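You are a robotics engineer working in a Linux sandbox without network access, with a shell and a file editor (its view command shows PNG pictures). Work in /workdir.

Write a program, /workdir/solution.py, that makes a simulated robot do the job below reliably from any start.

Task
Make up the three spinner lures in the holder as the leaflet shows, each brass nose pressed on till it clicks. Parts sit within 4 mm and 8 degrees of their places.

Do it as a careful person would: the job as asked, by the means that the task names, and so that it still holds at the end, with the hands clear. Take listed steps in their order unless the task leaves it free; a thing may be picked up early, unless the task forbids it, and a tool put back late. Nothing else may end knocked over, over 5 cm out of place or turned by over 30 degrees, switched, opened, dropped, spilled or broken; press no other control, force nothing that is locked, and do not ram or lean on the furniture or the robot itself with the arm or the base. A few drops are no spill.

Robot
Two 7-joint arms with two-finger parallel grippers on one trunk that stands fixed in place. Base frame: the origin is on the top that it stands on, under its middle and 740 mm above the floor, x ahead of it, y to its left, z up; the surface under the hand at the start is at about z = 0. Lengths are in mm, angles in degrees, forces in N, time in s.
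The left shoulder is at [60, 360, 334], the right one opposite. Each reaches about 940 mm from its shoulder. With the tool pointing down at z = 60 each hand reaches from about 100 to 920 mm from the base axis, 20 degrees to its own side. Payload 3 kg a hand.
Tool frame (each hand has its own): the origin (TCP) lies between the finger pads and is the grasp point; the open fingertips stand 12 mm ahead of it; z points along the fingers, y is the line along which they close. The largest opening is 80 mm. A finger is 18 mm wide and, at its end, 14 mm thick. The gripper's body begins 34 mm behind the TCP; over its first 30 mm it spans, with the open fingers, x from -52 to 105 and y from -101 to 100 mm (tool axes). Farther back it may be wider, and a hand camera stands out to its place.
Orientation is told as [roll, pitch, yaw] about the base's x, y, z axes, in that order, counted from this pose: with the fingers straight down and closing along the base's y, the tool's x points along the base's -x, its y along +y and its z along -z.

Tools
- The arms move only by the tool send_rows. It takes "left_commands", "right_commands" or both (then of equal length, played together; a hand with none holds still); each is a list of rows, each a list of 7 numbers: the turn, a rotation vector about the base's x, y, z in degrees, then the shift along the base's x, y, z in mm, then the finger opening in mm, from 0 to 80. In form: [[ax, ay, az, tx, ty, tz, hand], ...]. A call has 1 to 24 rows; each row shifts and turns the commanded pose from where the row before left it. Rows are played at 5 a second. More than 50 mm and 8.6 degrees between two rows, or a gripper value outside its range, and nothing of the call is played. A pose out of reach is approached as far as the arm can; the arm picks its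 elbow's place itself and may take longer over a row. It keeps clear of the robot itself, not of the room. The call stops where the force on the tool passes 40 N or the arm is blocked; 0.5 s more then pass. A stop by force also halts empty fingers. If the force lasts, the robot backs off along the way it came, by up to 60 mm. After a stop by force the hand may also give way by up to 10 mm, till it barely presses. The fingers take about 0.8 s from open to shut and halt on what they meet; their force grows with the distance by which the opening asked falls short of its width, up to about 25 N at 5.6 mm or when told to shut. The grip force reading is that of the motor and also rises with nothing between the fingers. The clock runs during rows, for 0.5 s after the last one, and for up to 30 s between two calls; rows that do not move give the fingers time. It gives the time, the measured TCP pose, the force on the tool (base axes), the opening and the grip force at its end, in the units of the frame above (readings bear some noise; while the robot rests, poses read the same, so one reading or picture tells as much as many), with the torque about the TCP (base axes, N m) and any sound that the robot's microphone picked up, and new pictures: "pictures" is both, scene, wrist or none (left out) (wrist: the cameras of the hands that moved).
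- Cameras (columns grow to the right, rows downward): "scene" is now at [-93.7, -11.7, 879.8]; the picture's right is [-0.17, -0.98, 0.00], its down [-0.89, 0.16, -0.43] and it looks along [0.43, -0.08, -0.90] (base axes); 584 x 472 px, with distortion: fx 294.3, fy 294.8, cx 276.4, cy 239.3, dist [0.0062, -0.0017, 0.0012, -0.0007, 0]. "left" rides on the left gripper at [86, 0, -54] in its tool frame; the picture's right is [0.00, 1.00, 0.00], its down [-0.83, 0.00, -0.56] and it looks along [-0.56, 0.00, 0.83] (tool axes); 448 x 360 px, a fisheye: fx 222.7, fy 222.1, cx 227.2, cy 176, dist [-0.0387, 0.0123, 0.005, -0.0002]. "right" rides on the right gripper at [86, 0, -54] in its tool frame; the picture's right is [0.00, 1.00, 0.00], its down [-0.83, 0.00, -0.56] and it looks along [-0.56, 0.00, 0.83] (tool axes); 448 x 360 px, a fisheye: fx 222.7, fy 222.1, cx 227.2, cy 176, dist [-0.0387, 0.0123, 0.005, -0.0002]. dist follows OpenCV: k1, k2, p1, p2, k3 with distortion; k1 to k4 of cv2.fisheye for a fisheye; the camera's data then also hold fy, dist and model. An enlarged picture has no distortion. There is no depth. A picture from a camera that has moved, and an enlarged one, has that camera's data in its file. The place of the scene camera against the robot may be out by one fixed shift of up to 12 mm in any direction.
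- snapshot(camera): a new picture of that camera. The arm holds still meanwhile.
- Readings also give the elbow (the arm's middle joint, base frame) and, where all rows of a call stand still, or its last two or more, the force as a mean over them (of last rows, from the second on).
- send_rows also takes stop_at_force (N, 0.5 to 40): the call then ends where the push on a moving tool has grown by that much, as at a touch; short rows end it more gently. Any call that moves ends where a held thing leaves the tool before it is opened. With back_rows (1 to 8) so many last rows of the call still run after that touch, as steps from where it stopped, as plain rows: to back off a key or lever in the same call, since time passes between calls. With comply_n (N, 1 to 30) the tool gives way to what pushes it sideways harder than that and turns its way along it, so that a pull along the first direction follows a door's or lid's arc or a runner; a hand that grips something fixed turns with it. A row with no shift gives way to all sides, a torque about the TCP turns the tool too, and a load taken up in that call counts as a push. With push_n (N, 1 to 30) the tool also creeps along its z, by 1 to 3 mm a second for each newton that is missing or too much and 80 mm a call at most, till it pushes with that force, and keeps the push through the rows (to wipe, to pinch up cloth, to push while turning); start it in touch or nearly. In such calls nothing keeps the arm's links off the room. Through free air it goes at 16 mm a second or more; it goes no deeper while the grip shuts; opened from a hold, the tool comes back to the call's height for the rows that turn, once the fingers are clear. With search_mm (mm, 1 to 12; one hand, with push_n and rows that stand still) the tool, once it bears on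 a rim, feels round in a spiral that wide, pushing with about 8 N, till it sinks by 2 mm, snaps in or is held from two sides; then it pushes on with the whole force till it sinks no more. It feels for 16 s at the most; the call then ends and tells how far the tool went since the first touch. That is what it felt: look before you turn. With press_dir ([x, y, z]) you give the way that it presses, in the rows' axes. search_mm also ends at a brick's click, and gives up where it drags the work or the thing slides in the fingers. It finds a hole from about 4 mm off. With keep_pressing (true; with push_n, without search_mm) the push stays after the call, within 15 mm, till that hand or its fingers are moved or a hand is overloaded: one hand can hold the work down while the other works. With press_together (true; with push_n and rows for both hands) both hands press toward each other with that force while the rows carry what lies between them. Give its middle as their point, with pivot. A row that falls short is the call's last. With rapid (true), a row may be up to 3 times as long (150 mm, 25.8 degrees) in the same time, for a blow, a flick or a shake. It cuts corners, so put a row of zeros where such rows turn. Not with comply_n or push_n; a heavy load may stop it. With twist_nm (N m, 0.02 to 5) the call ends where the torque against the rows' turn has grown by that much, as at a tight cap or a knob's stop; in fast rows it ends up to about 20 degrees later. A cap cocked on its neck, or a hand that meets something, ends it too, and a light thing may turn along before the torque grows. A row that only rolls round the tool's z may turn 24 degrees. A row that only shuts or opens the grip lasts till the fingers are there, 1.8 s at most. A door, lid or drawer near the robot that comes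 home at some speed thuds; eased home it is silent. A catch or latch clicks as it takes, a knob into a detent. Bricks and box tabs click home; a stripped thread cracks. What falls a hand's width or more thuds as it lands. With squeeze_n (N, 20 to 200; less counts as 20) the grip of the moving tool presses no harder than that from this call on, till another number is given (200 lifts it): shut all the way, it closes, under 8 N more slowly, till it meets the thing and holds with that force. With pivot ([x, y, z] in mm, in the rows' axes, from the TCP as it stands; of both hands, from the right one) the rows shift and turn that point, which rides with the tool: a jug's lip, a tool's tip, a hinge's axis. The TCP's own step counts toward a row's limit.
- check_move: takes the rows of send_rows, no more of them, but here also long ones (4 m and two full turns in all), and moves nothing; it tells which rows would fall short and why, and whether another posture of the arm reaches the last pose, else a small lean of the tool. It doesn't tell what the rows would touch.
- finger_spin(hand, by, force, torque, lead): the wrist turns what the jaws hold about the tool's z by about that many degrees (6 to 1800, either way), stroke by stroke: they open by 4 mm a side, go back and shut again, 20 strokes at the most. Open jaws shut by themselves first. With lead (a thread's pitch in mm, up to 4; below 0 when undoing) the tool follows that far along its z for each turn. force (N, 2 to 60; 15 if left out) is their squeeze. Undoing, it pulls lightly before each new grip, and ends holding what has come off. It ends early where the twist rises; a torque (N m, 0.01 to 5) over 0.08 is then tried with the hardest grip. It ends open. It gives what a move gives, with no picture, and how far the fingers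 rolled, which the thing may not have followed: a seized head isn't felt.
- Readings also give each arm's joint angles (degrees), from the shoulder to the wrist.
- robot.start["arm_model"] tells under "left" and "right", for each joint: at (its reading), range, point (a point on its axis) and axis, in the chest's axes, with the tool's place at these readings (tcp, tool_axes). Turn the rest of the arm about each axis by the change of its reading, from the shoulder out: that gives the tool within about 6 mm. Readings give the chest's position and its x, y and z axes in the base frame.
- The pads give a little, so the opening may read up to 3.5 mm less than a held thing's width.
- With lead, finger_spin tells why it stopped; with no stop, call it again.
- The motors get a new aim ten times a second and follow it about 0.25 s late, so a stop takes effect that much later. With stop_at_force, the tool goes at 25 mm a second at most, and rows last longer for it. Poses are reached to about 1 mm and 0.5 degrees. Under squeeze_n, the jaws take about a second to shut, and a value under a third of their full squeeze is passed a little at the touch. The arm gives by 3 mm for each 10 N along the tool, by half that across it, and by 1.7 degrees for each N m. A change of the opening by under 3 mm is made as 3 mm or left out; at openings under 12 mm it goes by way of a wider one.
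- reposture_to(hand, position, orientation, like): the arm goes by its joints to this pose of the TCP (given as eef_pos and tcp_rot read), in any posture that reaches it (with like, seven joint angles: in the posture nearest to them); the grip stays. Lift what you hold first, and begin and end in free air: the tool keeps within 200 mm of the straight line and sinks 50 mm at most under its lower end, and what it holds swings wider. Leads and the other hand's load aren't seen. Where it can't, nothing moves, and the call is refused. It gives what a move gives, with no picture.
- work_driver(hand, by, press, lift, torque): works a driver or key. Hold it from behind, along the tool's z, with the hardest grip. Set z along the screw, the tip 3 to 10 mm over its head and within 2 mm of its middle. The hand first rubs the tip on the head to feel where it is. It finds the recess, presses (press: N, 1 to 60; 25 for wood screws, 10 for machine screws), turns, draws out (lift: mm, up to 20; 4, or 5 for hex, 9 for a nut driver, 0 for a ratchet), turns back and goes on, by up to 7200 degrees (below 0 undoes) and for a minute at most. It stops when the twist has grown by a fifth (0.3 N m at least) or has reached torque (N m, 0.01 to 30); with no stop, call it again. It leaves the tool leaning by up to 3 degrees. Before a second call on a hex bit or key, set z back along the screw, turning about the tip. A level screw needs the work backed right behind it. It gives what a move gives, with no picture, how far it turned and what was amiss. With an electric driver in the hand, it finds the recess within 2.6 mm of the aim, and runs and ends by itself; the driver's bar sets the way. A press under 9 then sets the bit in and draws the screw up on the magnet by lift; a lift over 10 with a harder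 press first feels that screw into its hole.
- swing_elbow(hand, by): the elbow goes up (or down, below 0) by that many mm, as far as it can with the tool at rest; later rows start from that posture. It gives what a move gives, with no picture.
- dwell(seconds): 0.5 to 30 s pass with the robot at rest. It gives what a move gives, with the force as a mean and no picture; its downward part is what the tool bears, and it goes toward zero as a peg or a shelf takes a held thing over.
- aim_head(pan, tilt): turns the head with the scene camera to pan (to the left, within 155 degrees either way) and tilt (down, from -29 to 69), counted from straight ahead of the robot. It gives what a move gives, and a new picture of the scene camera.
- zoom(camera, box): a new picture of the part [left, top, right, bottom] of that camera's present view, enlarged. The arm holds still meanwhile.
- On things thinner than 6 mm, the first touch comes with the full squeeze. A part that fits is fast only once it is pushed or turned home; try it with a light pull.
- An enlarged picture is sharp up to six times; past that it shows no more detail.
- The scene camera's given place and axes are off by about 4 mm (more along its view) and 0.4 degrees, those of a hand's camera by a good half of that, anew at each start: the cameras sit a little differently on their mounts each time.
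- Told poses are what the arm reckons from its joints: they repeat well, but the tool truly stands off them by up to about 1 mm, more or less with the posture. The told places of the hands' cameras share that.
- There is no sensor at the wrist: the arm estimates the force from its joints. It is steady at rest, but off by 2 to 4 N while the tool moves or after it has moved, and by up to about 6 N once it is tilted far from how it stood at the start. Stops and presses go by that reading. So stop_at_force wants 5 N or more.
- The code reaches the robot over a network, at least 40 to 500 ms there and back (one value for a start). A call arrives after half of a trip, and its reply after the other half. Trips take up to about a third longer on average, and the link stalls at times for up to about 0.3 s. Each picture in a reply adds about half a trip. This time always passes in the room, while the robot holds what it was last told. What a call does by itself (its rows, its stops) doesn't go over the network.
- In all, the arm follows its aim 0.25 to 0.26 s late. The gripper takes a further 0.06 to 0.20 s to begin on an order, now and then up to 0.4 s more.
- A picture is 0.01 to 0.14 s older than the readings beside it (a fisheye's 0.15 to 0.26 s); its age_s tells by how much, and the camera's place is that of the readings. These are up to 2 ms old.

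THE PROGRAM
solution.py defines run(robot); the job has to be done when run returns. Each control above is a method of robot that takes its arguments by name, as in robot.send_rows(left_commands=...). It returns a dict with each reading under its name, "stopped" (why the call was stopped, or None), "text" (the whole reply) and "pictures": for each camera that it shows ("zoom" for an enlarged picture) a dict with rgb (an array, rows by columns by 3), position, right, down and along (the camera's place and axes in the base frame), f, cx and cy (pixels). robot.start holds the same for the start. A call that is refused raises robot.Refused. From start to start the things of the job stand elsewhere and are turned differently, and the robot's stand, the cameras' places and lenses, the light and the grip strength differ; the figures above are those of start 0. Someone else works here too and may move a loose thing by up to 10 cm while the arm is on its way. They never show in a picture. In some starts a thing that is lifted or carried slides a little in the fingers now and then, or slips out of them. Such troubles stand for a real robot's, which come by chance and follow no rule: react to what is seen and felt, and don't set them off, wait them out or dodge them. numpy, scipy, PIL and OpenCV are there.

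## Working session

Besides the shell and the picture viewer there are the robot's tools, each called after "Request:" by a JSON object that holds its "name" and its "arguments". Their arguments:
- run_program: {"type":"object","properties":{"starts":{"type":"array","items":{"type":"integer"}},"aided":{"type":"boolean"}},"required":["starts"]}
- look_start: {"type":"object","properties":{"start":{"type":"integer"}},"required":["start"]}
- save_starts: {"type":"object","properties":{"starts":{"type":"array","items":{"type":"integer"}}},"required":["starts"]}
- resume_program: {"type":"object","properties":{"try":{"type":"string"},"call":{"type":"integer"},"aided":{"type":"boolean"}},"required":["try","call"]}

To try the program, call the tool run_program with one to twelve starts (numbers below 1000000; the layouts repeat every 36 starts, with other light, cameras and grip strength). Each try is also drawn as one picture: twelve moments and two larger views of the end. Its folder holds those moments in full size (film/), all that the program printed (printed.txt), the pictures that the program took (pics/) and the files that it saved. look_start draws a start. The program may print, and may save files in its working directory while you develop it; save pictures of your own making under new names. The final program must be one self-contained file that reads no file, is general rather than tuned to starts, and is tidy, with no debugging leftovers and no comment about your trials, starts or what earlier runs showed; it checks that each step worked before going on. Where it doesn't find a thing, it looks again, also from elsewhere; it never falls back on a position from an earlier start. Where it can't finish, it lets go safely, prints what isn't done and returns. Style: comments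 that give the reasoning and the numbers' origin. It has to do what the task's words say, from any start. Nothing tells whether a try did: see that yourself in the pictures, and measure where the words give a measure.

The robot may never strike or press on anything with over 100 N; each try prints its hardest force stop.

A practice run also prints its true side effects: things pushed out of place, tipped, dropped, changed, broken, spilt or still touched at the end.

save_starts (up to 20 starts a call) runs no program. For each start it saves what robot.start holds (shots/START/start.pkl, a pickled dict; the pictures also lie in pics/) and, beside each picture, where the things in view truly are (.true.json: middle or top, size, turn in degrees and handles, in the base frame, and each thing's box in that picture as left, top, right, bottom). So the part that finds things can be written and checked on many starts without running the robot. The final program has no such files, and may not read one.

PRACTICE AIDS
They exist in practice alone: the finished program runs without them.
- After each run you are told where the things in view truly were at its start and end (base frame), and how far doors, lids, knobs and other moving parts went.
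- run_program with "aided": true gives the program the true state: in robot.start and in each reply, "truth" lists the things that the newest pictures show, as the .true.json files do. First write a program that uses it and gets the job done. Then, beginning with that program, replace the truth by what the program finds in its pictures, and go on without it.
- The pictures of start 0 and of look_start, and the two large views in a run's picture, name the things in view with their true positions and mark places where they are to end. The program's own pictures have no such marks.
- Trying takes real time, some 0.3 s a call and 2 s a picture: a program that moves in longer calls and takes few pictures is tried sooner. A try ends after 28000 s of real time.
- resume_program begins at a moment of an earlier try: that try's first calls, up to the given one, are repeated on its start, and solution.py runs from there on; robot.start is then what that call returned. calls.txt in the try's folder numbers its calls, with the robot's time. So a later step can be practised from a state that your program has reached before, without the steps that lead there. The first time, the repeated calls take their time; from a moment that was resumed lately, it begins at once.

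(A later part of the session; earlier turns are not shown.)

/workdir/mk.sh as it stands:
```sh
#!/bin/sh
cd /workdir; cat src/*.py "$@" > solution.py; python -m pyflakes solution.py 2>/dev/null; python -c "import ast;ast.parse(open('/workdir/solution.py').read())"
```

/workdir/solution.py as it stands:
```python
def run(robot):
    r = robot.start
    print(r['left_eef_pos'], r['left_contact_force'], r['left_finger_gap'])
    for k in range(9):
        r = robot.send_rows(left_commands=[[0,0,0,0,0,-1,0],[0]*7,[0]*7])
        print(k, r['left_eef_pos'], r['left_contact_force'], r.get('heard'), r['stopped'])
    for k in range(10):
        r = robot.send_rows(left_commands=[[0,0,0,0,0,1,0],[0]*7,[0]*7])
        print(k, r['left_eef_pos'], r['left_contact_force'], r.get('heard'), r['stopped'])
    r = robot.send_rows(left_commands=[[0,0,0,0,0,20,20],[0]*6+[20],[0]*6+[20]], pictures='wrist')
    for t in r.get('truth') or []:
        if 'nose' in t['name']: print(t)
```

```bash
cd /workdir && cat src/j_plan.py
```

```text
# ---------------------------------------------------------------------------------------------
# Planning grips
# ---------------------------------------------------------------------------------------------

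YAWS = np.arange(0, 360, 15.0)
LIFT = 40.0   # a grip is come down on from this high: enough to draw a body from the rack
HOVER = 12.0  # a part's height over the wire or the hole while both are measured
FACET = 5.2   # a nose rolls by this much at a time, and drops back from less
AGAIN = 100   # the cost of having to handle a part once more

# Pads that reach over a part's core meet its sides at less than 25 degrees, and do not squirt it out.
CORES = {BODY: lathed(*((z, 2.8 * (z < 40)) for z in range(8, 88, 10))),
         NOSE: lathed((2, 2.6), (12, 2.6)), PROPELLER: lathed((1, 2.2), (9, 2.2)),
         BIG_BEAD: lathed((2.5, 3.2), (11.5, 3.2)), SMALL_BEAD: lathed((1.7, 2.6), (9.3, 2.6))}


@dataclass(eq=False)
class Grip:
    held: Fit     # the part in the tool frame
    tilt: float
    opening: float
    width: float  # of the part between the pads
    cost: float
    pose: Pose = None  # in which the part is taken

    @property
    def load(self):
        return [np.c_[self.held.points, np.full(len(self.held.points), 2.0)]]

    def tool_pose(self, part):
        axes = part.axes @ self.held.axes.T
        return part.place - axes @ self.held.place, axes

    def taking(self, part):
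        return self.opening, *self.tool_pose(part), LIFT, self.cost

    @cached_property
    def likeness(self):
        """Equal for grips that hold the part alike, whichever side they come from."""
        held = self.held
        spin = np.abs(held.axes[1, :2]) * (held.shape in (PROPELLER, NOSE))
        return self.opening, *np.round(np.r_[held.place / 20, held.axes[:, 2], spin], 1)


def finger_reach(tilt):
    """Height of the TCP at which the fingers' lowest corner is 1.5 above the ground."""
    return 1.5 + 12 * np.cos(np.radians(tilt)) + 9 * abs(np.sin(np.radians(tilt)))


def stands(part):
    return part.tilt < (20 if part.shape is BODY else 1)


def ready(part):
    """Whether a part can be threaded from where it is. A body is long enough to be turned up in the air."""
    return stands(part) or part.shape is BODY


def holds(part, rough):
    """Ways to take a part: (point between the pads, yaw of the hand, width, cost).

    For threading it is held by its sides alone. If `rough`, any pinch will do that shifts it.
    """
    def closing(point, direction, width, cost):
        return [(point, yaw_of(direction) + side, width, cost) for side in (90, -90)]

    shape, bore = part.shape, part.axes[:, 2]
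    if not (rough or ready(part)):
        return []
    if shape is PROPELLER:
        # By the hub's sides, its ends or the blades' tips, whichever lie about level.
        ways = [way for k, width, cost in ((1, 10.8, 0), (2, 10, 15), (0, 42.6, 35))[:3 if rough else 1]
                if abs(part.axes[2, k]) < 0.6 for way in closing(part.middle, part.axes[:, k], width, cost)]
    else:
        # A lying nose is taken near its shoulder, so that its foot stands out beyond the fingers.
        height, width = {BODY: (68, 2.1), NOSE: (7 if stands(part) else 11.5, 12.7), BIG_BEAD: (7, 15.6), SMALL_BEAD: (5.5, 12.8)}[shape]
        point, length = part.place + height * bore, shape.points[:, 2].max()
        if part.tilt < 1:
            return [(point, yaw, width, 0) for yaw in YAWS]
        ways = closing(point, np.cross(UP, bore), width, 0)
        if rough and shape is BODY:
            for height, width in ((10, 13.8), (25, 13.8), (54, 2.1), (80, 2.1)):
                ways += closing(part.place + height * bore, np.cross(UP, bore), width, 10)
        elif rough and abs(bore[2]) < 0.45:
            ways += closing(part.place + length / 2 * bore, bore, length, 15)
    if rough and shape is not BODY:
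        # Taken askew, a part turns square to the pads or stays caught between its corners.
        for yaw in yaw_of(part.axes[:, 0] if shape is PROPELLER else bore) + YAWS:
            width = 2 * np.abs((part.points - part.middle) @ heading(yaw + 90)).max()
            ways.append((part.middle, yaw, width, 50 + 0.6 * width))
    return ways


def grips(part, rough, tilts=None, play=6, shift=0, rise=0, only=None):
    """The grips on a part for threading it or, if `rough`, for shifting it.

    `play` is left beside the part; the fingers are moved by `shift` along their pads and up by
    `rise`. `only` picks some out by their numbers.
    """
    ground, found = max(part.points[:, 2].min(), 0), []
    if tilts is None:
        tilts = (-30, -24, -12, 0, 12, 24, 36, 45, 50) if rough else (-24, -12, 0, 12, 24) if stands(part) else (45, 50)
    ways = list(itertools.product(holds(part, rough), tilts))
    for (point, yaw, width, cost), tilt in ways if only is None else [ways[k] for k in only]:
        z = max(point[2], ground + finger_reach(tilt))
        # The pads' lowest corner is to stay under a part that lies low.
        back = max(12 * np.sin(np.radians(tilt)) - 9 * np.cos(np.radians(tilt)), 0) * (z > point[2])
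        held = part.seen_from(at_height(point, z + rise) + (back + shift) * heading(yaw), tool_axes(yaw, tilt))
        # How far the pads, 18 wide and ending 12 ahead of the TCP, reach over the part's core.
        x, _, z = (held.place + CORES[part.shape] @ held.axes.T).T
        depth = np.minimum(9 - np.abs(x), 12 - z).max()
        cost += 0.3 * abs(tilt) + 3 * (6 - play) + 1.5 * abs(shift) + 2 * rise + 8 * max(4 - depth, 0)
        found.append(Grip(held, tilt, max(width + 2 * play, 13), width, cost if depth > 0.9 else np.inf))
    return found


def rated(arm, obstacles, moves):
    """A Pose for each (opening, place, axes, rise, extra cost). Equal poses are rated once."""
    if not moves:
        return []
    openings, places, axes, rises, extras = map(np.array, zip(*moves))
    keys = np.round(np.c_[openings, places, 30 * axes.reshape(-1, 9), rises] + 0.123)
    _, first, same = np.unique(keys, axis=0, return_index=True, return_inverse=True)
    poses = arm.rate(obstacles, places[first], axes[first], openings[first], rises[first])
    return [replace(poses[k], place=place, axes=own_axes, cost=poses[k].cost + extra)
            for k, place, own_axes, extra in zip(same.ravel(), places, axes, extras)]


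def takings(arm, part, obstacles, rough, tilts=None):
    """The grips that the arm can take on the part where it is, best first."""
    # Where the usual grip is tight, narrower and shifted ones are tried; for shifting a part also
    # shallow ones that pass over the holder's lugs or its bolts.
    variants = [(6, 0, 0), (3, 0, 0), (3, 4, 0), (3, -4, 0)]
    variants += [(2, shift, rise) for rise in (0, 3.8, 6.3) for shift in (0, 3.5, -3.5, 7, -7)] if rough else []
    found, tight = [], range(len(grips(part, rough, tilts)))
    for variant in variants:
        options = [(k, grip) for k, grip in zip(tight, grips(part, rough, tilts, *variant, only=tight)) if np.isfinite(grip.cost)]
        poses = rated(arm, obstacles, [grip.taking(part) for _, grip in options])
        found += [replace(grip, pose=pose) for (_, grip), pose in zip(options, poses) if np.isfinite(pose.cost)]
        tight = sorted(set(tight) - {k for (k, _), pose in zip(options, poses) if pose.room >= 4})
    if found:
        # Nothing else may lie between the fingers.
        shut = hand_balls(*map(np.array, zip(*((grip.pose.place, grip.pose.axes, min(grip.width, 11)) for grip in found))))
        found = itertools.compress(found, clearance(obstacles, *shut) > 0)
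    return sorted(found, key=lambda grip: grip.pose.price)


def distinct(grips):
    """Of grips that hold the part alike, only the first."""
    return list({grip.likeness: grip for grip in list(grips)[::-1]}.values())


def threadings(arm, grips, lure, holder, obstacles):
    """The ways to let go of the part on the lure, as pairs of a grip and a pose."""
    chosen, moves = [], []
    for grip in distinct(grips):
        shape, seat = grip.held.shape, SEAT[grip.held.shape]
        entry = HOLDER_TOP if shape is BODY else WIRE_TIP
        # The leaflet draws blades and eyes in line with the holder.
        for yaw in yaw_of(holder.axes[:, 0]) + np.array([0, 180]) if shape in (PROPELLER, NOSE) else YAWS:
            place, axes = grip.tool_pose(Fit(shape, at_height(lure.hole, seat), turn(yaw * UP)))
            # Beads and propellers slide down by themselves. The palm is 34 behind the TCP and has
            # to stay above the wire's tip.
            least = max(WIRE_TIP - 28 - place[2], 1)
            for drop in [0] if shape in (BODY, NOSE) else [least, least + 10]:
                chosen.append(grip)
                moves.append((grip.opening, place + drop * UP, axes, entry + HOVER - seat - drop, drop))
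    return [(grip, pose) for grip, pose in zip(chosen, rated(arm, obstacles, moves)) if np.isfinite(pose.cost)]


def landed(part, ground=0):
    """How a part comes to rest when let go. A body tips at 9 degrees, the others past 33."""
    if part.shape not in (NOSE, BODY) and part.tilt > 90:
        part = part.turned(180 * part.axes[:, 0])
    pitch = 0 if part.tilt < (3 if part.shape is BODY else 23) else 90
    part = part.turned((part.tilt - pitch) * unit(np.cross(part.axes[:, 2], UP)))
    return replace(part, place=part.place + (ground - part.points[:, 2].min()) * UP)


def set_downs(grip):
    """Tilts at which the part can be put down: (tilt, the TCP's place from the spot at yaw 0, cost)."""
    held = grip.held
    bore = held.axes[:, 2] * (1 if held.shape in (NOSE, BODY) else -np.sign(held.axes[2, 2]))
    upright, options = np.degrees(np.arctan2(bore[0], -bore[2])), []
    # Past -30 the camera would meet the bench, past 50 the back of the hand.
    standing = {round(np.clip(upright, *span)) for span in ((-50 if held.shape is BODY else -30, 50), (-24, 45), (-12, 24))}
    # What cannot be stood up is laid down much as it lay.
    lying = {grip.tilt, grip.tilt - np.clip(grip.tilt, -24, 24)}
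    for tilt in standing | lying:
        carried = held.carried(np.zeros(3), tool_axes(0, tilt))
        resting = 0.3 - carried.points[:, 2].min()
        drop = max(finger_reach(tilt) - resting, 0)
        if stands(landed(carried)):
            options.append((tilt, at_height(-carried.middle, resting + drop), 1.2 * abs(tilt - upright) + 3 * drop))
        elif tilt in lying:
            options.append((tilt, at_height(-carried.middle, resting + drop), AGAIN + 3 * drop))
    return options


def least_set_down(grip):
    return min(cost for _, _, cost in set_downs(grip))


def roominess(obstacles, places):
    """For each place on the bench or a board: 1 if a hand can take a part there from any side, 0 in an obstacle."""
    def wanted(obstacle):
        # Tall things are in the way of the palm and the camera, low ones of the fingers alone.
        rise = obstacle.top - places[:, 2]
        return np.select([rise > 33, rise > 8, rise > 1], [145, 60, 35], np.nan)

    return np.fmin.reduce([np.ones(len(places))] + [beside(obstacle, places) / wanted(obstacle) for obstacle in obstacles])


@dataclass(eq=False)
class Shove:
    """A part that leaves no room for a grip is pushed out sideways, or rolled out from above."""
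    pose: Pose          # into which the hand comes down
    stroke: np.ndarray  # the places where the hand begins and ends its stroke
    shift: np.ndarray   # of the part
    from_above: bool = False


def slides_freely(part, obstacles, path):
    """How far along a row of shifts a part gets. It may slide along what it touches, but not into it."""
    free = np.ones(len(path), bool)
    for thing in obstacles:
        points = part.points[(part.points[:, 2] < thing.top - 1) & (part.points[:, 2] > thing.bottom - 20)]
        if len(points) and beside(thing, part.middle) < 120:
            gaps = beside(thing, points + path[:, None]).min(axis=1)
            free &= np.minimum.accumulate(gaps) >= min(gaps[0] - 1, 1)
    return free


def escapes(part, obstacles, obstacles_then, toward):
    """For each way that a part is free to slide: the shift that gains it the most room, and its cost."""
    ground, lengths = part.points[:, 2].min(), np.arange(0, 91, 6.0)
    for yaw in YAWS:
        shifts = np.outer(lengths, heading(yaw))
        costs = 120 * (1 - roominess(obstacles_then, at_height(part.middle, ground) + shifts))
        costs += 0.3 * lengths - 0.3 * shifts @ unit(at_height(toward - part.middle, 0))
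        costs[(lengths < 24) | ~slides_freely(part, obstacles, shifts)] = np.inf
        if np.isfinite(costs.min()):
            yield shifts[costs.argmin()], costs.min()


def shoves(arm, part, obstacles, obstacles_then, paddle=None):
    """The arm's ways to push a part to where there will be more room, with their prices.

    It pushes with the side of its shut fingertips or, to reach in under something, with a body
    that it holds nearly level in the grip `paddle`.
    """
    # The tilts come with a cost, for a part soon slides off an edge that slopes.
    if paddle:
        pusher = paddle.held.place + lathed((0, 4), *((z, 6.9) for z in np.arange(3.5, 40, 4))) @ paddle.held.axes.T
        tilts = [(90 + paddle.tilt - slope, 2 * slope) for slope in (7, 12, 17, 21) if slope >= 40 + paddle.tilt]
        shares = np.linspace(-0.7, 0.7, 15)
    else:
        pusher = box_skin((-9, 9), (-14, 14), (0, 12), 3, 0)[:, :3]
        tilts = [(tilt, 0.5 * abs(tilt)) for tilt in (-24, 0, 24, 45)]
        shares = (0, -0.35, 0.35, -0.6, 0.6, -0.8, 0.8)
    ground, moves, shifts = max(part.points[:, 2].min(), 0), [], []
    for (shift, cost), side, (tilt, more) in itertools.product(escapes(part, obstacles, obstacles_then, arm.hub), (90, -90), tilts):
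        way, axes = unit(shift), tool_axes(yaw_of(shift) + side, tilt)
        across, points = np.cross(UP, way), pusher @ axes.T
        lowest = points[:, 2].min()
        edge = points[points[:, 2] < lowest + 7] @ across
        # The pusher passes 2 above the ground, and meets the part with its middle if there is room.
        meeting = at_height(part.middle, ground + 2 - lowest) + way * (((part.points - part.middle) @ way).min() - (points @ way).max())
        for share in shares:
            place = meeting - across * (edge.max() + edge.min() + share * np.ptp(edge)) / 2
            moves.append((0, place, axes, LIFT, cost + more + 60 * share ** 2))
            shifts.append(shift)
    low = [thing for thing in obstacles if thing.bottom < ground + 30]
    strokes = []
    for pose, shift in sorted(zip(rated(arm, obstacles, moves), shifts), key=lambda pair: pair[0].price)[:300]:
        # Only the ends of the stroke have to be free from above, so it may begin further back or out.
        back, out = -unit(shift), np.cross(pose.axes[:, 1], UP)
        for run_up, inset in ((4, 0), (25, 0), (50, 0), (4, 45)) if np.isfinite(pose.cost) else ():
            turning = pose.place + run_up * back
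            places = np.vstack([np.linspace(turning + inset * out, turning, 3), np.linspace(turning, pose.place + shift, 10)[1:]])
            points = places[:, None] + pusher @ pose.axes.T
            if min(clearance(low, points, 0).min(), clearance(obstacles, points[[0, -1]], 0).min() - 2.5) > 0.5:
                strokes.append((pose, shift, places))
                break
    stages = rated(arm, obstacles, [(0, place, pose.axes, LIFT, 0) for pose, _, places in strokes for place in places])
    return [(pose.price + 0.5 * max(stage.price for stage in stages[12 * k:12 * k + 12]), Shove(stages[12 * k], places[[2, -1]], shift))
            for k, (pose, shift, places) in enumerate(strokes)]


def rolls(arm, part, obstacles):
    """The arm's ways to roll a lying part away from a wall under its shut fingertips, with their prices."""
    if part.shape is PROPELLER or part.tilt < (85 if part.shape is BODY else 45):
        return []
    bore = part.axes[:, 2]
    crown = at_height(part.place + (18 if part.shape is BODY else 6.5) * bore, part.points[:, 2].max())
    walls = [thing for thing in obstacles if thing.top > crown[2] - 3 > thing.bottom]
    moves, shifts = [], []
    for way in unit(np.cross(UP, bore)) * [[1], [-1]]:
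        path = np.outer(np.arange(0, 3.1 * FACET, FACET / 4), way)
        path = path[slides_freely(part, obstacles, path)][::4]
        gains = np.min([beside(wall, part.middle + path) for wall in walls], axis=0)
        # The fingertips' end measures 18 by 28. The part falls behind under it by as much as it moves.
        for (side, half), aside in itertools.product(((0, 9), (90, 14), (180, 9), (270, 14)), (0, -5, 5)):
            for behind in np.arange(4.5, 2 * half - 3):
                last = min(int((behind + 1) / FACET), len(path) - 1)
                if gains[last] > gains[0] + 2:
                    moves.append((0, crown + (half - behind) * way + aside * bore + 11 * UP, tool_axes(yaw_of(way) + side),
                                  LIFT, 35 + 80 / (gains[last] - gains[0]) + abs(aside)))
                    shifts.append(path[last])
    plans = sorted(zip(rated(arm, obstacles, moves), shifts), key=lambda plan: plan[0].price)[:40]
    ends = rated(arm, obstacles, [(0, pose.place + 2 * shift, pose.axes, LIFT, 0) for pose, shift in plans])
    return [(pose.price, Shove(pose, np.array([pose.place, end.place]), shift, from_above=True))
            for (pose, shift), end in zip(plans, ends) if np.isfinite(end.cost)]


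def best(plans):
    """The cheapest of pairs of a price and a plan."""
    return min([(np.inf, None), *plans], key=lambda plan: plan[0])
```

```bash
cd /workdir && rm -rf dev/src_039 && cp -r src dev/src_039 && ./mk.sh dev/hook.py
```

```text
(no output)
```

Request:
{"name": "run_program", "arguments": {"starts": [324,325,326,327,328,329,330,331], "aided": true}}

```text
start 324: the program ran to its end; ended at 2666 s after 1534 calls; force stops 0; side effects: none; picture: runs/039_start324/film.png
truly, at the start (base frame, mm): yellow lure body middle [454.0, -154.0, 49.0], turned -44.0 degrees; big red bead middle [602.0, -190.0, 7.0], turned 43.0 degrees; gold propeller middle [315.0, 41.0, 5.0], turned 32.0 degrees; small black bead middle [359.0, -1.0, 6.0], turned 41.0 degrees; green lure body middle [380.0, -81.0, 49.0], turned -44.0 degrees; big orange bead middle [103.0, -70.0, 7.0], turned 78.0 degrees; silver propeller middle [441.0, -252.0, 5.0], turned -116.0 degrees; small white bead middle [477.0, -222.0, 6.0], turned 151.0 degrees; blue lure body middle [417.0, -118.0, 49.0], turned -44.0 degrees; big pink bead middle [202.0, -143.0, 7.0], turned -101.0 degrees; gold propeller middle [361.0, -307.0, 5.0], turned 105.0 degrees; brass nose middle [569.0, -155.0, 7.0], turned 32.0 degrees; brass nose middle [147.0, -130.0, 7.0], turned -33.0 degrees; brass nose middle [695.0, -427.0, 7.0], turned 179.0 degrees; leaflet middle [640.0, -13.0, 133.0], turned -45.0 degrees; lure body rack middle [417.0, -118.0, 9.0], turned -44.0 degrees
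truly, at the end (base frame, mm): yellow lure body middle [304.0, -177.0, 51.0], turned -60.0 degrees; big red bead middle [303.0, -178.0, 53.0], turned 101.0 degrees; gold propeller middle [389.0, -261.0, 65.0], turned -46.0 degrees; small black bead middle [303.0, -178.0, 76.0], turned 118.0 degrees; green lure body middle [346.0, -220.0, 51.0], turned 60.0 degrees; big orange bead middle [346.0, -220.0, 53.0], turned 75.0 degrees; silver propeller middle [346.0, -220.0, 65.0], turned 135.0 degrees; small white bead middle [346.0, -220.0, 76.0], turned 41.0 degrees; blue lure body middle [388.0, -262.0, 51.0], turned -46.0 degrees; big pink bead middle [389.0, -262.0, 53.0], turned 6.0 degrees; gold propeller middle [304.0, -177.0, 65.0], turned 135.0 degrees; small yellow bead middle [389.0, -262.0, 76.0], turned 17.0 degrees; brass nose middle [388.0, -262.0, 96.0], turned -52.0 degrees; brass nose middle [346.0, -220.0, 96.0], turned 138.0 degrees; brass nose middle [304.0, -177.0, 96.0], turned -43.0 degrees
the propeller is no longer where it was
the left hand met something on its way down
the big bead is no longer where it was
the part has slipped from the fingers
The yellow lure is done.
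The green lure is done.
The blue lure is done.

start 325: the program ran to its end; ended at 1423 s after 918 calls; force stops 0; side effects: none; picture: runs/039_start325/film.png
truly, at the start (base frame, mm): yellow lure body middle [494.0, -199.0, 49.0], turned -45.0 degrees; big red bead middle [455.0, -351.0, 19.0], turned -17.0 degrees; gold propeller middle [105.0, -2.0, 5.0], turned 46.0 degrees; small black bead middle [172.0, -45.0, 18.0], turned 133.0 degrees; green lure body middle [420.0, -126.0, 49.0], turned -45.0 degrees; big orange bead middle [179.0, -91.0, 19.0], turned -21.0 degrees; silver propeller middle [444.0, -41.0, 5.0], turned -109.0 degrees; blue lure body middle [457.0, -163.0, 49.0], turned -45.0 degrees; big pink bead middle [486.0, -424.0, 19.0], turned -138.0 degrees; gold propeller middle [369.0, 1.0, 5.0], turned -176.0 degrees; small yellow bead middle [281.0, 68.0, 6.0], turned 34.0 degrees; brass nose middle [601.0, -193.0, 7.0], turned 84.0 degrees; brass nose middle [237.0, 32.0, 6.0], turned 65.0 degrees; brass nose middle [566.0, -208.0, 7.0], turned 24.0 degrees; leaflet middle [668.0, -30.0, 133.0], turned -47.0 degrees; bead board middle [466.0, -393.0, 9.0], turned -77.0 degrees
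truly, at the end (base frame, mm): yellow lure body middle [304.0, -176.0, 51.0], turned 60.0 degrees; big red bead middle [304.0, -176.0, 53.0], turned 50.0 degrees; green lure body middle [346.0, -219.0, 51.0], turned -60.0 degrees; silver propeller middle [346.0, -219.0, 65.0], turned -45.0 degrees; blue lure body middle [389.0, -261.0, 51.0], turned -46.0 degrees; big pink bead middle [389.0, -262.0, 53.0], turned -144.0 degrees; gold propeller middle [389.0, -261.0, 65.0], turned -46.0 degrees; small yellow bead middle [388.0, -261.0, 76.0], turned 4.0 degrees; brass nose middle [304.0, -176.0, 96.0], turned 132.0 degrees; brass nose middle [389.0, -261.0, 96.0], turned -49.0 degrees; brass nose middle [346.0, -219.0, 96.0], turned -47.0 degrees
sweeping the gold propeller out into the open
the propeller is no longer where it was
The yellow lure is done.
The green lure is done.
The blue lure is done.

start 326: the program ran to its end; ended at 1765 s after 1053 calls; force stops 0; side effects: none; picture: runs/039_start326/film.png
truly, at the start (base frame, mm): yellow lure body middle [410.0, 89.0, 49.0], turned -103.0 degrees; big red bead middle [262.0, -62.0, 7.0], turned 144.0 degrees; gold propeller middle [559.0, 182.0, 5.0], turned 55.0 degrees; small black bead middle [569.0, 129.0, 6.0], turned -139.0 degrees; green lure body middle [433.0, 190.0, 49.0], turned -103.0 degrees; big orange bead middle [421.0, 412.0, 7.0], turned -176.0 degrees; silver propeller middle [361.0, -55.0, 5.0], turned 77.0 degrees; blue lure body middle [422.0, 140.0, 49.0], turned -103.0 degrees; big pink bead middle [305.0, -42.0, 7.0], turned 86.0 degrees; gold propeller middle [410.0, 334.0, 5.0], turned -21.0 degrees; small yellow bead middle [615.0, 455.0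, 6.0], turned -115.0 degrees; brass nose middle [371.0, 7.0, 7.0], turned 29.0 degrees; brass nose middle [543.0, 493.0, 7.0], turned -69.0 degrees; brass nose middle [480.0, 45.0, 7.0], turned -105.0 degrees; leaflet middle [621.0, -10.0, 133.0], turned -131.0 degrees; bead board middle [548.0, 350.0, 9.0], turned -135.0 degrees
truly, at the end (base frame, mm): yellow lure body middle [388.0, 262.0, 51.0], turned 151.0 degrees; big red bead middle [389.0, 262.0, 53.0], turned 7.0 degrees; gold propeller middle [304.0, 177.0, 65.0], turned -135.0 degrees; small black bead middle [388.0, 262.0, 76.0], turned -97.0 degrees; green lure body middle [346.0, 219.0, 51.0], turned 16.0 degrees; big orange bead middle [346.0, 219.0, 53.0], turned 118.0 degrees; silver propeller middle [346.0, 219.0, 65.0], turned -136.0 degrees; blue lure body middle [304.0, 177.0, 51.0], turned 138.0 degrees; big pink bead middle [304.0, 177.0, 53.0], turned -172.0 degrees; gold propeller middle [388.0, 262.0, 65.0], turned -135.0 degrees; small yellow bead middle [304.0, 177.0, 76.0], turned 156.0 degrees; brass nose middle [346.0, 219.0, 96.0], turned 44.0 degrees; brass nose middle [304.0, 177.0, 96.0], turned -135.0 degrees; brass nose middle [388.0, 262.0, 96.0], turned -130.0 degrees
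the part has slipped from the fingers
the part has slipped from the fingers
the propeller is no longer where it was
the propeller is no longer where it was
no arm finds a way there
no arm finds a way there
the part has slipped from the fingers
the right hand met something on its way down
the left hand met something on its way down
the right hand met something on its way down
the part has slipped from the fingers
The yellow lure is done.
The green lure is done.
The blue lure is done.

start 327: the program ran to its end; ended at 1654 s after 926 calls; force stops 0; side effects: none; picture: runs/039_start327/film.png
truly, at the start (base frame, mm): yellow lure body middle [477.0, -181.0, 49.0], turned -46.0 degrees; big red bead middle [557.0, -218.0, 7.0], turned 47.0 degrees; gold propeller middle [211.0, 140.0, 5.0], turned -19.0 degrees; green lure body middle [405.0, -106.0, 49.0], turned -46.0 degrees; big orange bead middle [326.0, 22.0, 7.0], turned -94.0 degrees; silver propeller middle [454.0, -467.0, 17.0], turned 178.0 degrees; small white bead middle [596.0, -250.0, 6.0], turned 115.0 degrees; blue lure body middle [441.0, -144.0, 49.0], turned -46.0 degrees; big pink bead middle [687.0, -339.0, 7.0], turned 70.0 degrees; gold propeller middle [492.0, -116.0, 5.0], turned 122.0 degrees; small yellow bead middle [252.0, -229.0, 6.0], turned 18.0 degrees; brass nose middle [493.0, -524.0, 19.0], turned 62.0 degrees; brass nose middle [371.0, -186.0, 6.0], turned -51.0 degrees; brass nose middle [330.0, -283.0, 7.0], turned 106.0 degrees; leaflet middle [645.0, -57.0, 133.0], turned -49.0 degrees; bead board middle [484.0, -440.0, 9.0], turned -79.0 degrees
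truly, at the end (base frame, mm): yellow lure body middle [304.0, -177.0, 51.0], turned -61.0 degrees; big red bead middle [305.0, -177.0, 53.0], turned 45.0 degrees; gold propeller middle [388.0, -262.0, 65.0], turned 135.0 degrees; green lure body middle [347.0, -219.0, 51.0], turned -60.0 degrees; big orange bead middle [347.0, -219.0, 53.0], turned -110.0 degrees; silver propeller middle [347.0, -219.0, 65.0], turned -45.0 degrees; small white bead middle [347.0, -219.0, 76.0], turned -94.0 degrees; blue lure body middle [389.0, -261.0, 51.0], turned -167.0 degrees; big pink bead middle [388.0, -262.0, 53.0], turned -176.0 degrees; gold propeller middle [304.0, -176.0, 65.0], turned -45.0 degrees; small yellow bead middle [389.0, -262.0, 76.0], turned -119.0 degrees; brass nose middle [347.0, -219.0, 96.0], turned -48.0 degrees; brass nose middle [389.0, -261.0, 96.0], turned 136.0 degrees; brass nose middle [304.0, -177.0, 96.0], turned -37.0 degrees
the part has slipped from the fingers
The yellow lure is done.
The green lure is done.
The blue lure is done.

start 328: the program ran to its end; ended at 1514 s after 855 calls; force stops 0; side effects: none; picture: runs/039_start328/film.png
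truly, at the start (base frame, mm): yellow lure body middle [389.0, 100.0, 49.0], turned -118.0 degrees; big red bead middle [288.0, -80.0, 7.0], turned 177.0 degrees; gold propeller middle [504.0, 112.0, 5.0], turned 170.0 degrees; small black bead middle [356.0, 393.0, 6.0], turned 94.0 degrees; green lure body middle [438.0, 192.0, 49.0], turned -118.0 degrees; big orange bead middle [535.0, 326.0, 19.0], turned -72.0 degrees; silver propeller middle [285.0, 84.0, 11.0], turned 169.0 degrees; blue lure body middle [414.0, 146.0, 49.0], turned -118.0 degrees; big pink bead middle [264.0, 253.0, 7.0], turned -159.0 degrees; gold propeller middle [598.0, 274.0, 17.0], turned 0.0 degrees; small yellow bead middle [512.0, 472.0, 6.0], turned 106.0 degrees; brass nose middle [255.0, 139.0, 7.0], turned -14.0 degrees; brass nose middle [555.0, 182.0, 19.0], turned 65.0 degrees; brass nose middle [319.0, -7.0, 7.0], turned -104.0 degrees; leaflet middle [584.0, -34.0, 133.0], turned -127.0 degrees; lure body rack middle [414.0, 146.0, 9.0], turned -118.0 degrees
truly, at the end (base frame, mm): yellow lure body middle [389.0, 262.0, 51.0], turned -102.0 degrees; gold propeller middle [304.0, 176.0, 65.0], turned 45.0 degrees; small black bead middle [389.0, 262.0, 76.0], turned 64.0 degrees; green lure body middle [346.0, 219.0, 51.0], turned 1.0 degrees; big orange bead middle [347.0, 219.0, 53.0], turned 33.0 degrees; silver propeller middle [347.0, 219.0, 65.0], turned -135.0 degrees; blue lure body middle [304.0, 176.0, 51.0], turned -103.0 degrees; big pink bead middle [303.0, 177.0, 53.0], turned 97.0 degrees; gold propeller middle [389.0, 262.0, 65.0], turned -135.0 degrees; small yellow bead middle [304.0, 177.0, 76.0], turned 46.0 degrees; brass nose middle [389.0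, 262.0, 96.0], turned -136.0 degrees; brass nose middle [346.0, 219.0, 96.0], turned -141.0 degrees; brass nose middle [304.0, 176.0, 96.0], turned -144.0 degrees
the propeller is no longer where it was
The yellow lure is done.
The green lure is done.
The blue lure is done.

start 329: the program ran to its end; ended at 1619 s after 869 calls; force stops 0; side effects: none; picture: runs/039_start329/film.png
truly, at the start (base frame, mm): yellow lure body middle [391.0, 101.0, 49.0], turned -135.0 degrees; big red bead middle [351.0, 146.0, 7.0], turned -94.0 degrees; gold propeller middle [565.0, 514.0, 5.0], turned 88.0 degrees; small black bead middle [479.0, 387.0, 6.0], turned -44.0 degrees; green lure body middle [464.0, 175.0, 49.0], turned -135.0 degrees; big orange bead middle [408.0, 190.0, 7.0], turned 172.0 degrees; silver propeller middle [233.0, 146.0, 5.0], turned -56.0 degrees; small white bead middle [255.0, 15.0, 18.0], turned 147.0 degrees; blue lure body middle [428.0, 138.0, 49.0], turned -135.0 degrees; big pink bead middle [501.0, 125.0, 7.0], turned 104.0 degrees; gold propeller middle [460.0, 278.0, 5.0], turned -79.0 degrees; small yellow bead middle [343.0, 429.0, 6.0], turned 5.0 degrees; brass nose middle [294.0, -66.0, 7.0], turned 153.0 degrees; brass nose middle [575.0, 225.0, 19.0], turned 33.0 degrees; brass nose middle [135.0, 92.0, 7.0], turned -168.0 degrees; leaflet middle [618.0, 18.0, 133.0], turned -132.0 degrees
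truly, at the end (base frame, mm): yellow lure body middle [389.0, 261.0, 51.0], turned 120.0 degrees; big red bead middle [389.0, 262.0, 53.0], turned -48.0 degrees; gold propeller middle [389.0, 261.0, 65.0], turned 41.0 degrees; small black bead middle [389.0, 262.0, 76.0], turned -19.0 degrees; green lure body middle [346.0, 219.0, 51.0], turned -121.0 degrees; big orange bead middle [345.0, 219.0, 53.0], turned -114.0 degrees; silver propeller middle [346.0, 219.0, 65.0], turned 45.0 degrees; small white bead middle [345.0, 219.0, 76.0], turned -152.0 degrees; blue lure body middle [304.0, 177.0, 51.0], turned -121.0 degrees; big pink bead middle [303.0, 177.0, 53.0], turned 134.0 degrees; gold propeller middle [304.0, 177.0, 65.0], turned -136.0 degrees; small yellow bead middle [304.0, 176.0, 76.0], turned -56.0 degrees; brass nose middle [346.0, 219.0, 96.0], turned 41.0 degrees; brass nose middle [389.0, 261.0, 96.0], turned 40.0 degrees; brass nose middle [304.0, 177.0, 96.0], turned 49.0 degrees
the part has slipped from the fingers
The yellow lure is done.
The green lure is done.
The blue lure is done.

start 330: the program ran to its end; ended at 1193 s after 804 calls; force stops 0; side effects: none; picture: runs/039_start330/film.png
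truly, at the start (base frame, mm): yellow lure body middle [444.0, -135.0, 49.0], turned -40.0 degrees; big red bead middle [410.0, -282.0, 7.0], turned 155.0 degrees; gold propeller middle [532.0, -185.0, 5.0], turned -171.0 degrees; small black bead middle [213.0, 150.0, 6.0], turned -18.0 degrees; green lure body middle [364.0, -68.0, 49.0], turned -40.0 degrees; big orange bead middle [233.0, -50.0, 19.0], turned -2.0 degrees; silver propeller middle [334.0, -116.0, 5.0], turned 163.0 degrees; small white bead middle [265.0, -270.0, 6.0], turned -101.0 degrees; blue lure body middle [404.0, -101.0, 49.0], turned -40.0 degrees; big pink bead middle [690.0, -342.0, 7.0], turned 109.0 degrees; gold propeller middle [119.0, -154.0, 5.0], turned -159.0 degrees; small yellow bead middle [279.0, 89.0, 6.0], turned 41.0 degrees; brass nose middle [508.0, -450.0, 7.0], turned -61.0 degrees; brass nose middle [108.0, 80.0, 7.0], turned 64.0 degrees; brass nose middle [401.0, -339.0, 7.0], turned 63.0 degrees; leaflet middle [565.0, 52.0, 133.0], turned -49.0 degrees
truly, at the end (base frame, mm): yellow lure body middle [303.0, -177.0, 51.0], turned -56.0 degrees; big red bead middle [304.0, -177.0, 53.0], turned 157.0 degrees; gold propeller middle [303.0, -176.0, 65.0], turned -45.0 degrees; small black bead middle [303.0, -177.0, 76.0], turned -19.0 degrees; green lure body middle [346.0, -219.0, 51.0], turned -56.0 degrees; big orange bead middle [346.0, -219.0, 53.0], turned 16.0 degrees; silver propeller middle [346.0, -219.0, 65.0], turned 135.0 degrees; small white bead middle [346.0, -219.0, 76.0], turned 135.0 degrees; blue lure body middle [389.0, -261.0, 51.0], turned -157.0 degrees; big pink bead middle [389.0, -261.0, 53.0], turned 126.0 degrees; gold propeller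 middle [389.0, -261.0, 65.0], turned 135.0 degrees; small yellow bead middle [389.0, -261.0, 76.0], turned 12.0 degrees; brass nose middle [389.0, -261.0, 96.0], turned -43.0 degrees; brass nose middle [346.0, -219.0, 96.0], turned 131.0 degrees
The yellow lure is done.
The green lure is done.
The blue lure is done.

start 331: the program ran to its end; ended at 1889 s after 981 calls; force stops 0; side effects: none; picture: runs/039_start331/film.png
truly, at the start (base frame, mm): yellow lure body middle [512.0, -190.0, 49.0], turned -35.0 degrees; big red bead middle [397.0, -339.0, 7.0], turned -145.0 degrees; gold propeller middle [403.0, 71.0, 5.0], turned 151.0 degrees; small black bead middle [115.0, -60.0, 6.0], turned 87.0 degrees; green lure body middle [427.0, -130.0, 49.0], turned -35.0 degrees; big orange bead middle [315.0, -238.0, 7.0], turned -150.0 degrees; silver propeller middle [533.0, -448.0, 17.0], turned 79.0 degrees; small white bead middle [490.0, -318.0, 6.0], turned -127.0 degrees; blue lure body middle [470.0, -160.0, 49.0], turned -35.0 degrees; big pink bead middle [607.0, -480.0, 7.0], turned -129.0 degrees; gold propeller middle [204.0, -246.0, 5.0], turned -73.0 degrees; small yellow bead middle [173.0, 60.0, 6.0], turned -125.0 degrees; brass nose middle [417.0, -478.0, 18.0], turned 42.0 degrees; brass nose middle [149.0, 119.0, 7.0], turned 57.0 degrees; brass nose middle [441.0, -508.0, 18.0], turned 123.0 degrees; leaflet middle [652.0, -100.0, 133.0], turned -44.0 degrees
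truly, at the end (base frame, mm): yellow lure body middle [304.0, -177.0, 51.0], turned 27.0 degrees; big red bead middle [304.0, -178.0, 53.0], turned -42.0 degrees; gold propeller middle [388.0, -262.0, 65.0], turned -44.0 degrees; green lure body middle [346.0, -219.0, 51.0], turned 57.0 degrees; big orange bead middle [346.0, -219.0, 53.0], turned -171.0 degrees; silver propeller middle [347.0, -218.0, 65.0], turned -44.0 degrees; small white bead middle [347.0, -219.0, 76.0], turned -95.0 degrees; blue lure body middle [389.0, -262.0, 51.0], turned -40.0 degrees; big pink bead middle [389.0, -263.0, 53.0], turned -115.0 degrees; gold propeller middle [303.0, -177.0, 65.0], turned 135.0 degrees; small yellow bead middle [388.0, -262.0, 76.0], turned -127.0 degrees; brass nose middle [346.0, -219.0, 96.0], turned -42.0 degrees; brass nose middle [389.0, -262.0, 96.0], turned -51.0 degrees; brass nose middle [304.0, -177.0, 96.0], turned -40.0 degrees
no arm finds a way there
the big bead is no longer where it was
The yellow lure is done.
The green lure is done.
The blue lure is done.
```

```bash
cd /workdir; grep -n "PRINT" runs/039_start326/log.txt | cut -c1-120; cat dev/lg.sh
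```

```text
26:[140 214s] PRINT moving the gold propeller to where there is more room
44:[210 343s] PRINT yellow lure: yellow body in place
57:[241 389s] PRINT green lure: green body in place
69:[277 447s] PRINT blue lure: blue body in place
80:[312 503s] PRINT yellow lure: red big bead in place
91:[350 561s] PRINT green lure: orange big bead in place
102:[386 618s] PRINT blue lure: pink big bead in place
113:[417 671s] PRINT yellow lure: gold propeller in place
123:[432 701s] PRINT the part has slipped from the fingers
136:[469 757s] PRINT green lure: silver propeller in place
146:[486 788s] PRINT the part has slipped from the fingers
152:[504 818s] PRINT the propeller is no longer where it was
158:[523 855s] PRINT the propeller is no longer where it was
179:[590 969s] PRINT blue lure: gold propeller in place
190:[623 1017s] PRINT yellow lure: black small bead in place
198:[630 1032s] PRINT no arm finds a way there
206:[638 1045s] PRINT no arm finds a way there
221:[673 1109s] PRINT green lure: white small bead in place
232:[707 1162s] PRINT blue lure: yellow small bead in place
250:[747 1239s] PRINT the part has slipped from the fingers
273:[800 1341s] PRINT the right hand met something on its way down
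279:[815 1366s] PRINT the left hand met something on its way down
299:[857 1429s] PRINT yellow lure: brass nose in place
321:[908 1539s] PRINT the right hand met something on its way down
341:[946 1599s] PRINT green lure: brass nose in place
353:[970 1645s] PRINT the part has slipped from the fingers
383:[1038 1760s] PRINT blue lure: brass nose in place
384:[1041 1765s] PRINT The yellow lure is done.
385:[1041 1765s] PRINT The green lure is done.
386:[1041 1765s] PRINT The blue lure is done.
#!/bin/sh
# usage: lg.sh RUN lo hi
awk -v lo=$2 -v hi=$3 '{n=substr($1,2)+0; if(n>=lo && n<=hi) print}' /workdir/runs/$1/log.txt | sed 's/share //; s/stopped in row/row/; s/ ([a-z]* hand): the force on the tool changed.*\[(/ [(/; s/array(//g; s/  */ /g; s/\[ /[/g; s/\.0* / /g' | cut -c1-${4:-190}
```

```bash
cd /workdir && grep -n "PRINT" runs/039_start324/log.txt | cut -c1-120;  grep -n "PRINT" runs/039_start331/log.txt | cut -c1-120
```

```text
33:[184 294s] PRINT moving the gold propeller to where there is more room
41:[210 344s] PRINT the propeller is no longer where it was
102:[637 1062s] PRINT moving the silver propeller to where there is more room
107:[651 1092s] PRINT the left hand met something on its way down
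111:[652 1094s] PRINT moving the silver propeller to where there is more room
119:[680 1155s] PRINT moving the yellow small bead to where there is more room
127:[706 1204s] PRINT moving the orange big bead to where there is more room
134:[736 1264s] PRINT the big bead is no longer where it was
141:[768 1312s] PRINT moving the orange big bead to where there is more room
159:[837 1441s] PRINT yellow lure: yellow body in place
171:[871 1502s] PRINT green lure: green body in place
183:[903 1548s] PRINT blue lure: blue body in place
194:[938 1612s] PRINT yellow lure: red big bead in place
205:[973 1670s] PRINT green lure: orange big bead in place
216:[1010 1735s] PRINT blue lure: pink big bead in place
244:[1081 1873s] PRINT yellow lure: gold propeller in place
255:[1117 1934s] PRINT green lure: silver propeller in place
266:[1153 1993s] PRINT blue lure: gold propeller in place
277:[1189 2054s] PRINT yellow lure: black small bead in place
288:[1222 2108s] PRINT green lure: white small bead in place
299:[1259 2170s] PRINT blue lure: yellow small bead in place
334:[1339 2316s] PRINT yellow lure: brass nose in place
342:[1358 2350s] PRINT the part has slipped from the fingers
369:[1425 2469s] PRINT green lure: brass nose in place
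411:[1530 2659s] PRINT blue lure: brass nose in place
412:[1533 2666s] PRINT The yellow lure is done.
413:[1533 2666s] PRINT The green lure is done.
414:[1533 2666s] PRINT The blue lure is done.
34:[192 354s] PRINT moving the gold propeller to where there is more room
46:[219 412s] PRINT moving the black small bead to where there is more room
64:[274 519s] PRINT yellow lure: yellow body in place
76:[304 571s] PRINT green lure: green body in place
88:[334 620s] PRINT blue lure: blue body in place
99:[372 689s] PRINT yellow lure: red big bead in place
107:[379 704s] PRINT no arm finds a way there
126:[432 824s] PRINT the big bead is no longer where it was
147:[490 934s] PRINT green lure: orange big bead in place
158:[525 1002s] PRINT blue lure: pink big bead in place
169:[561 1070s] PRINT yellow lure: gold propeller in place
188:[620 1190s] PRINT green lure: silver propeller in place
199:[655 1258s] PRINT blue lure: gold propeller in place
210:[689 1316s] PRINT yellow lure: black small bead in place
221:[725 1383s] PRINT green lure: white small bead in place
232:[762 1452s] PRINT blue lure: yellow small bead in place
269:[848 1625s] PRINT yellow lure: brass nose in place
298:[914 1760s] PRINT green lure: brass nose in place
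328:[977 1882s] PRINT blue lure: brass nose in place
329:[980 1889s] PRINT The yellow lure is done.
330:[980 1889s] PRINT The green lure is done.
331:[980 1889s] PRINT The blue lure is done.
```

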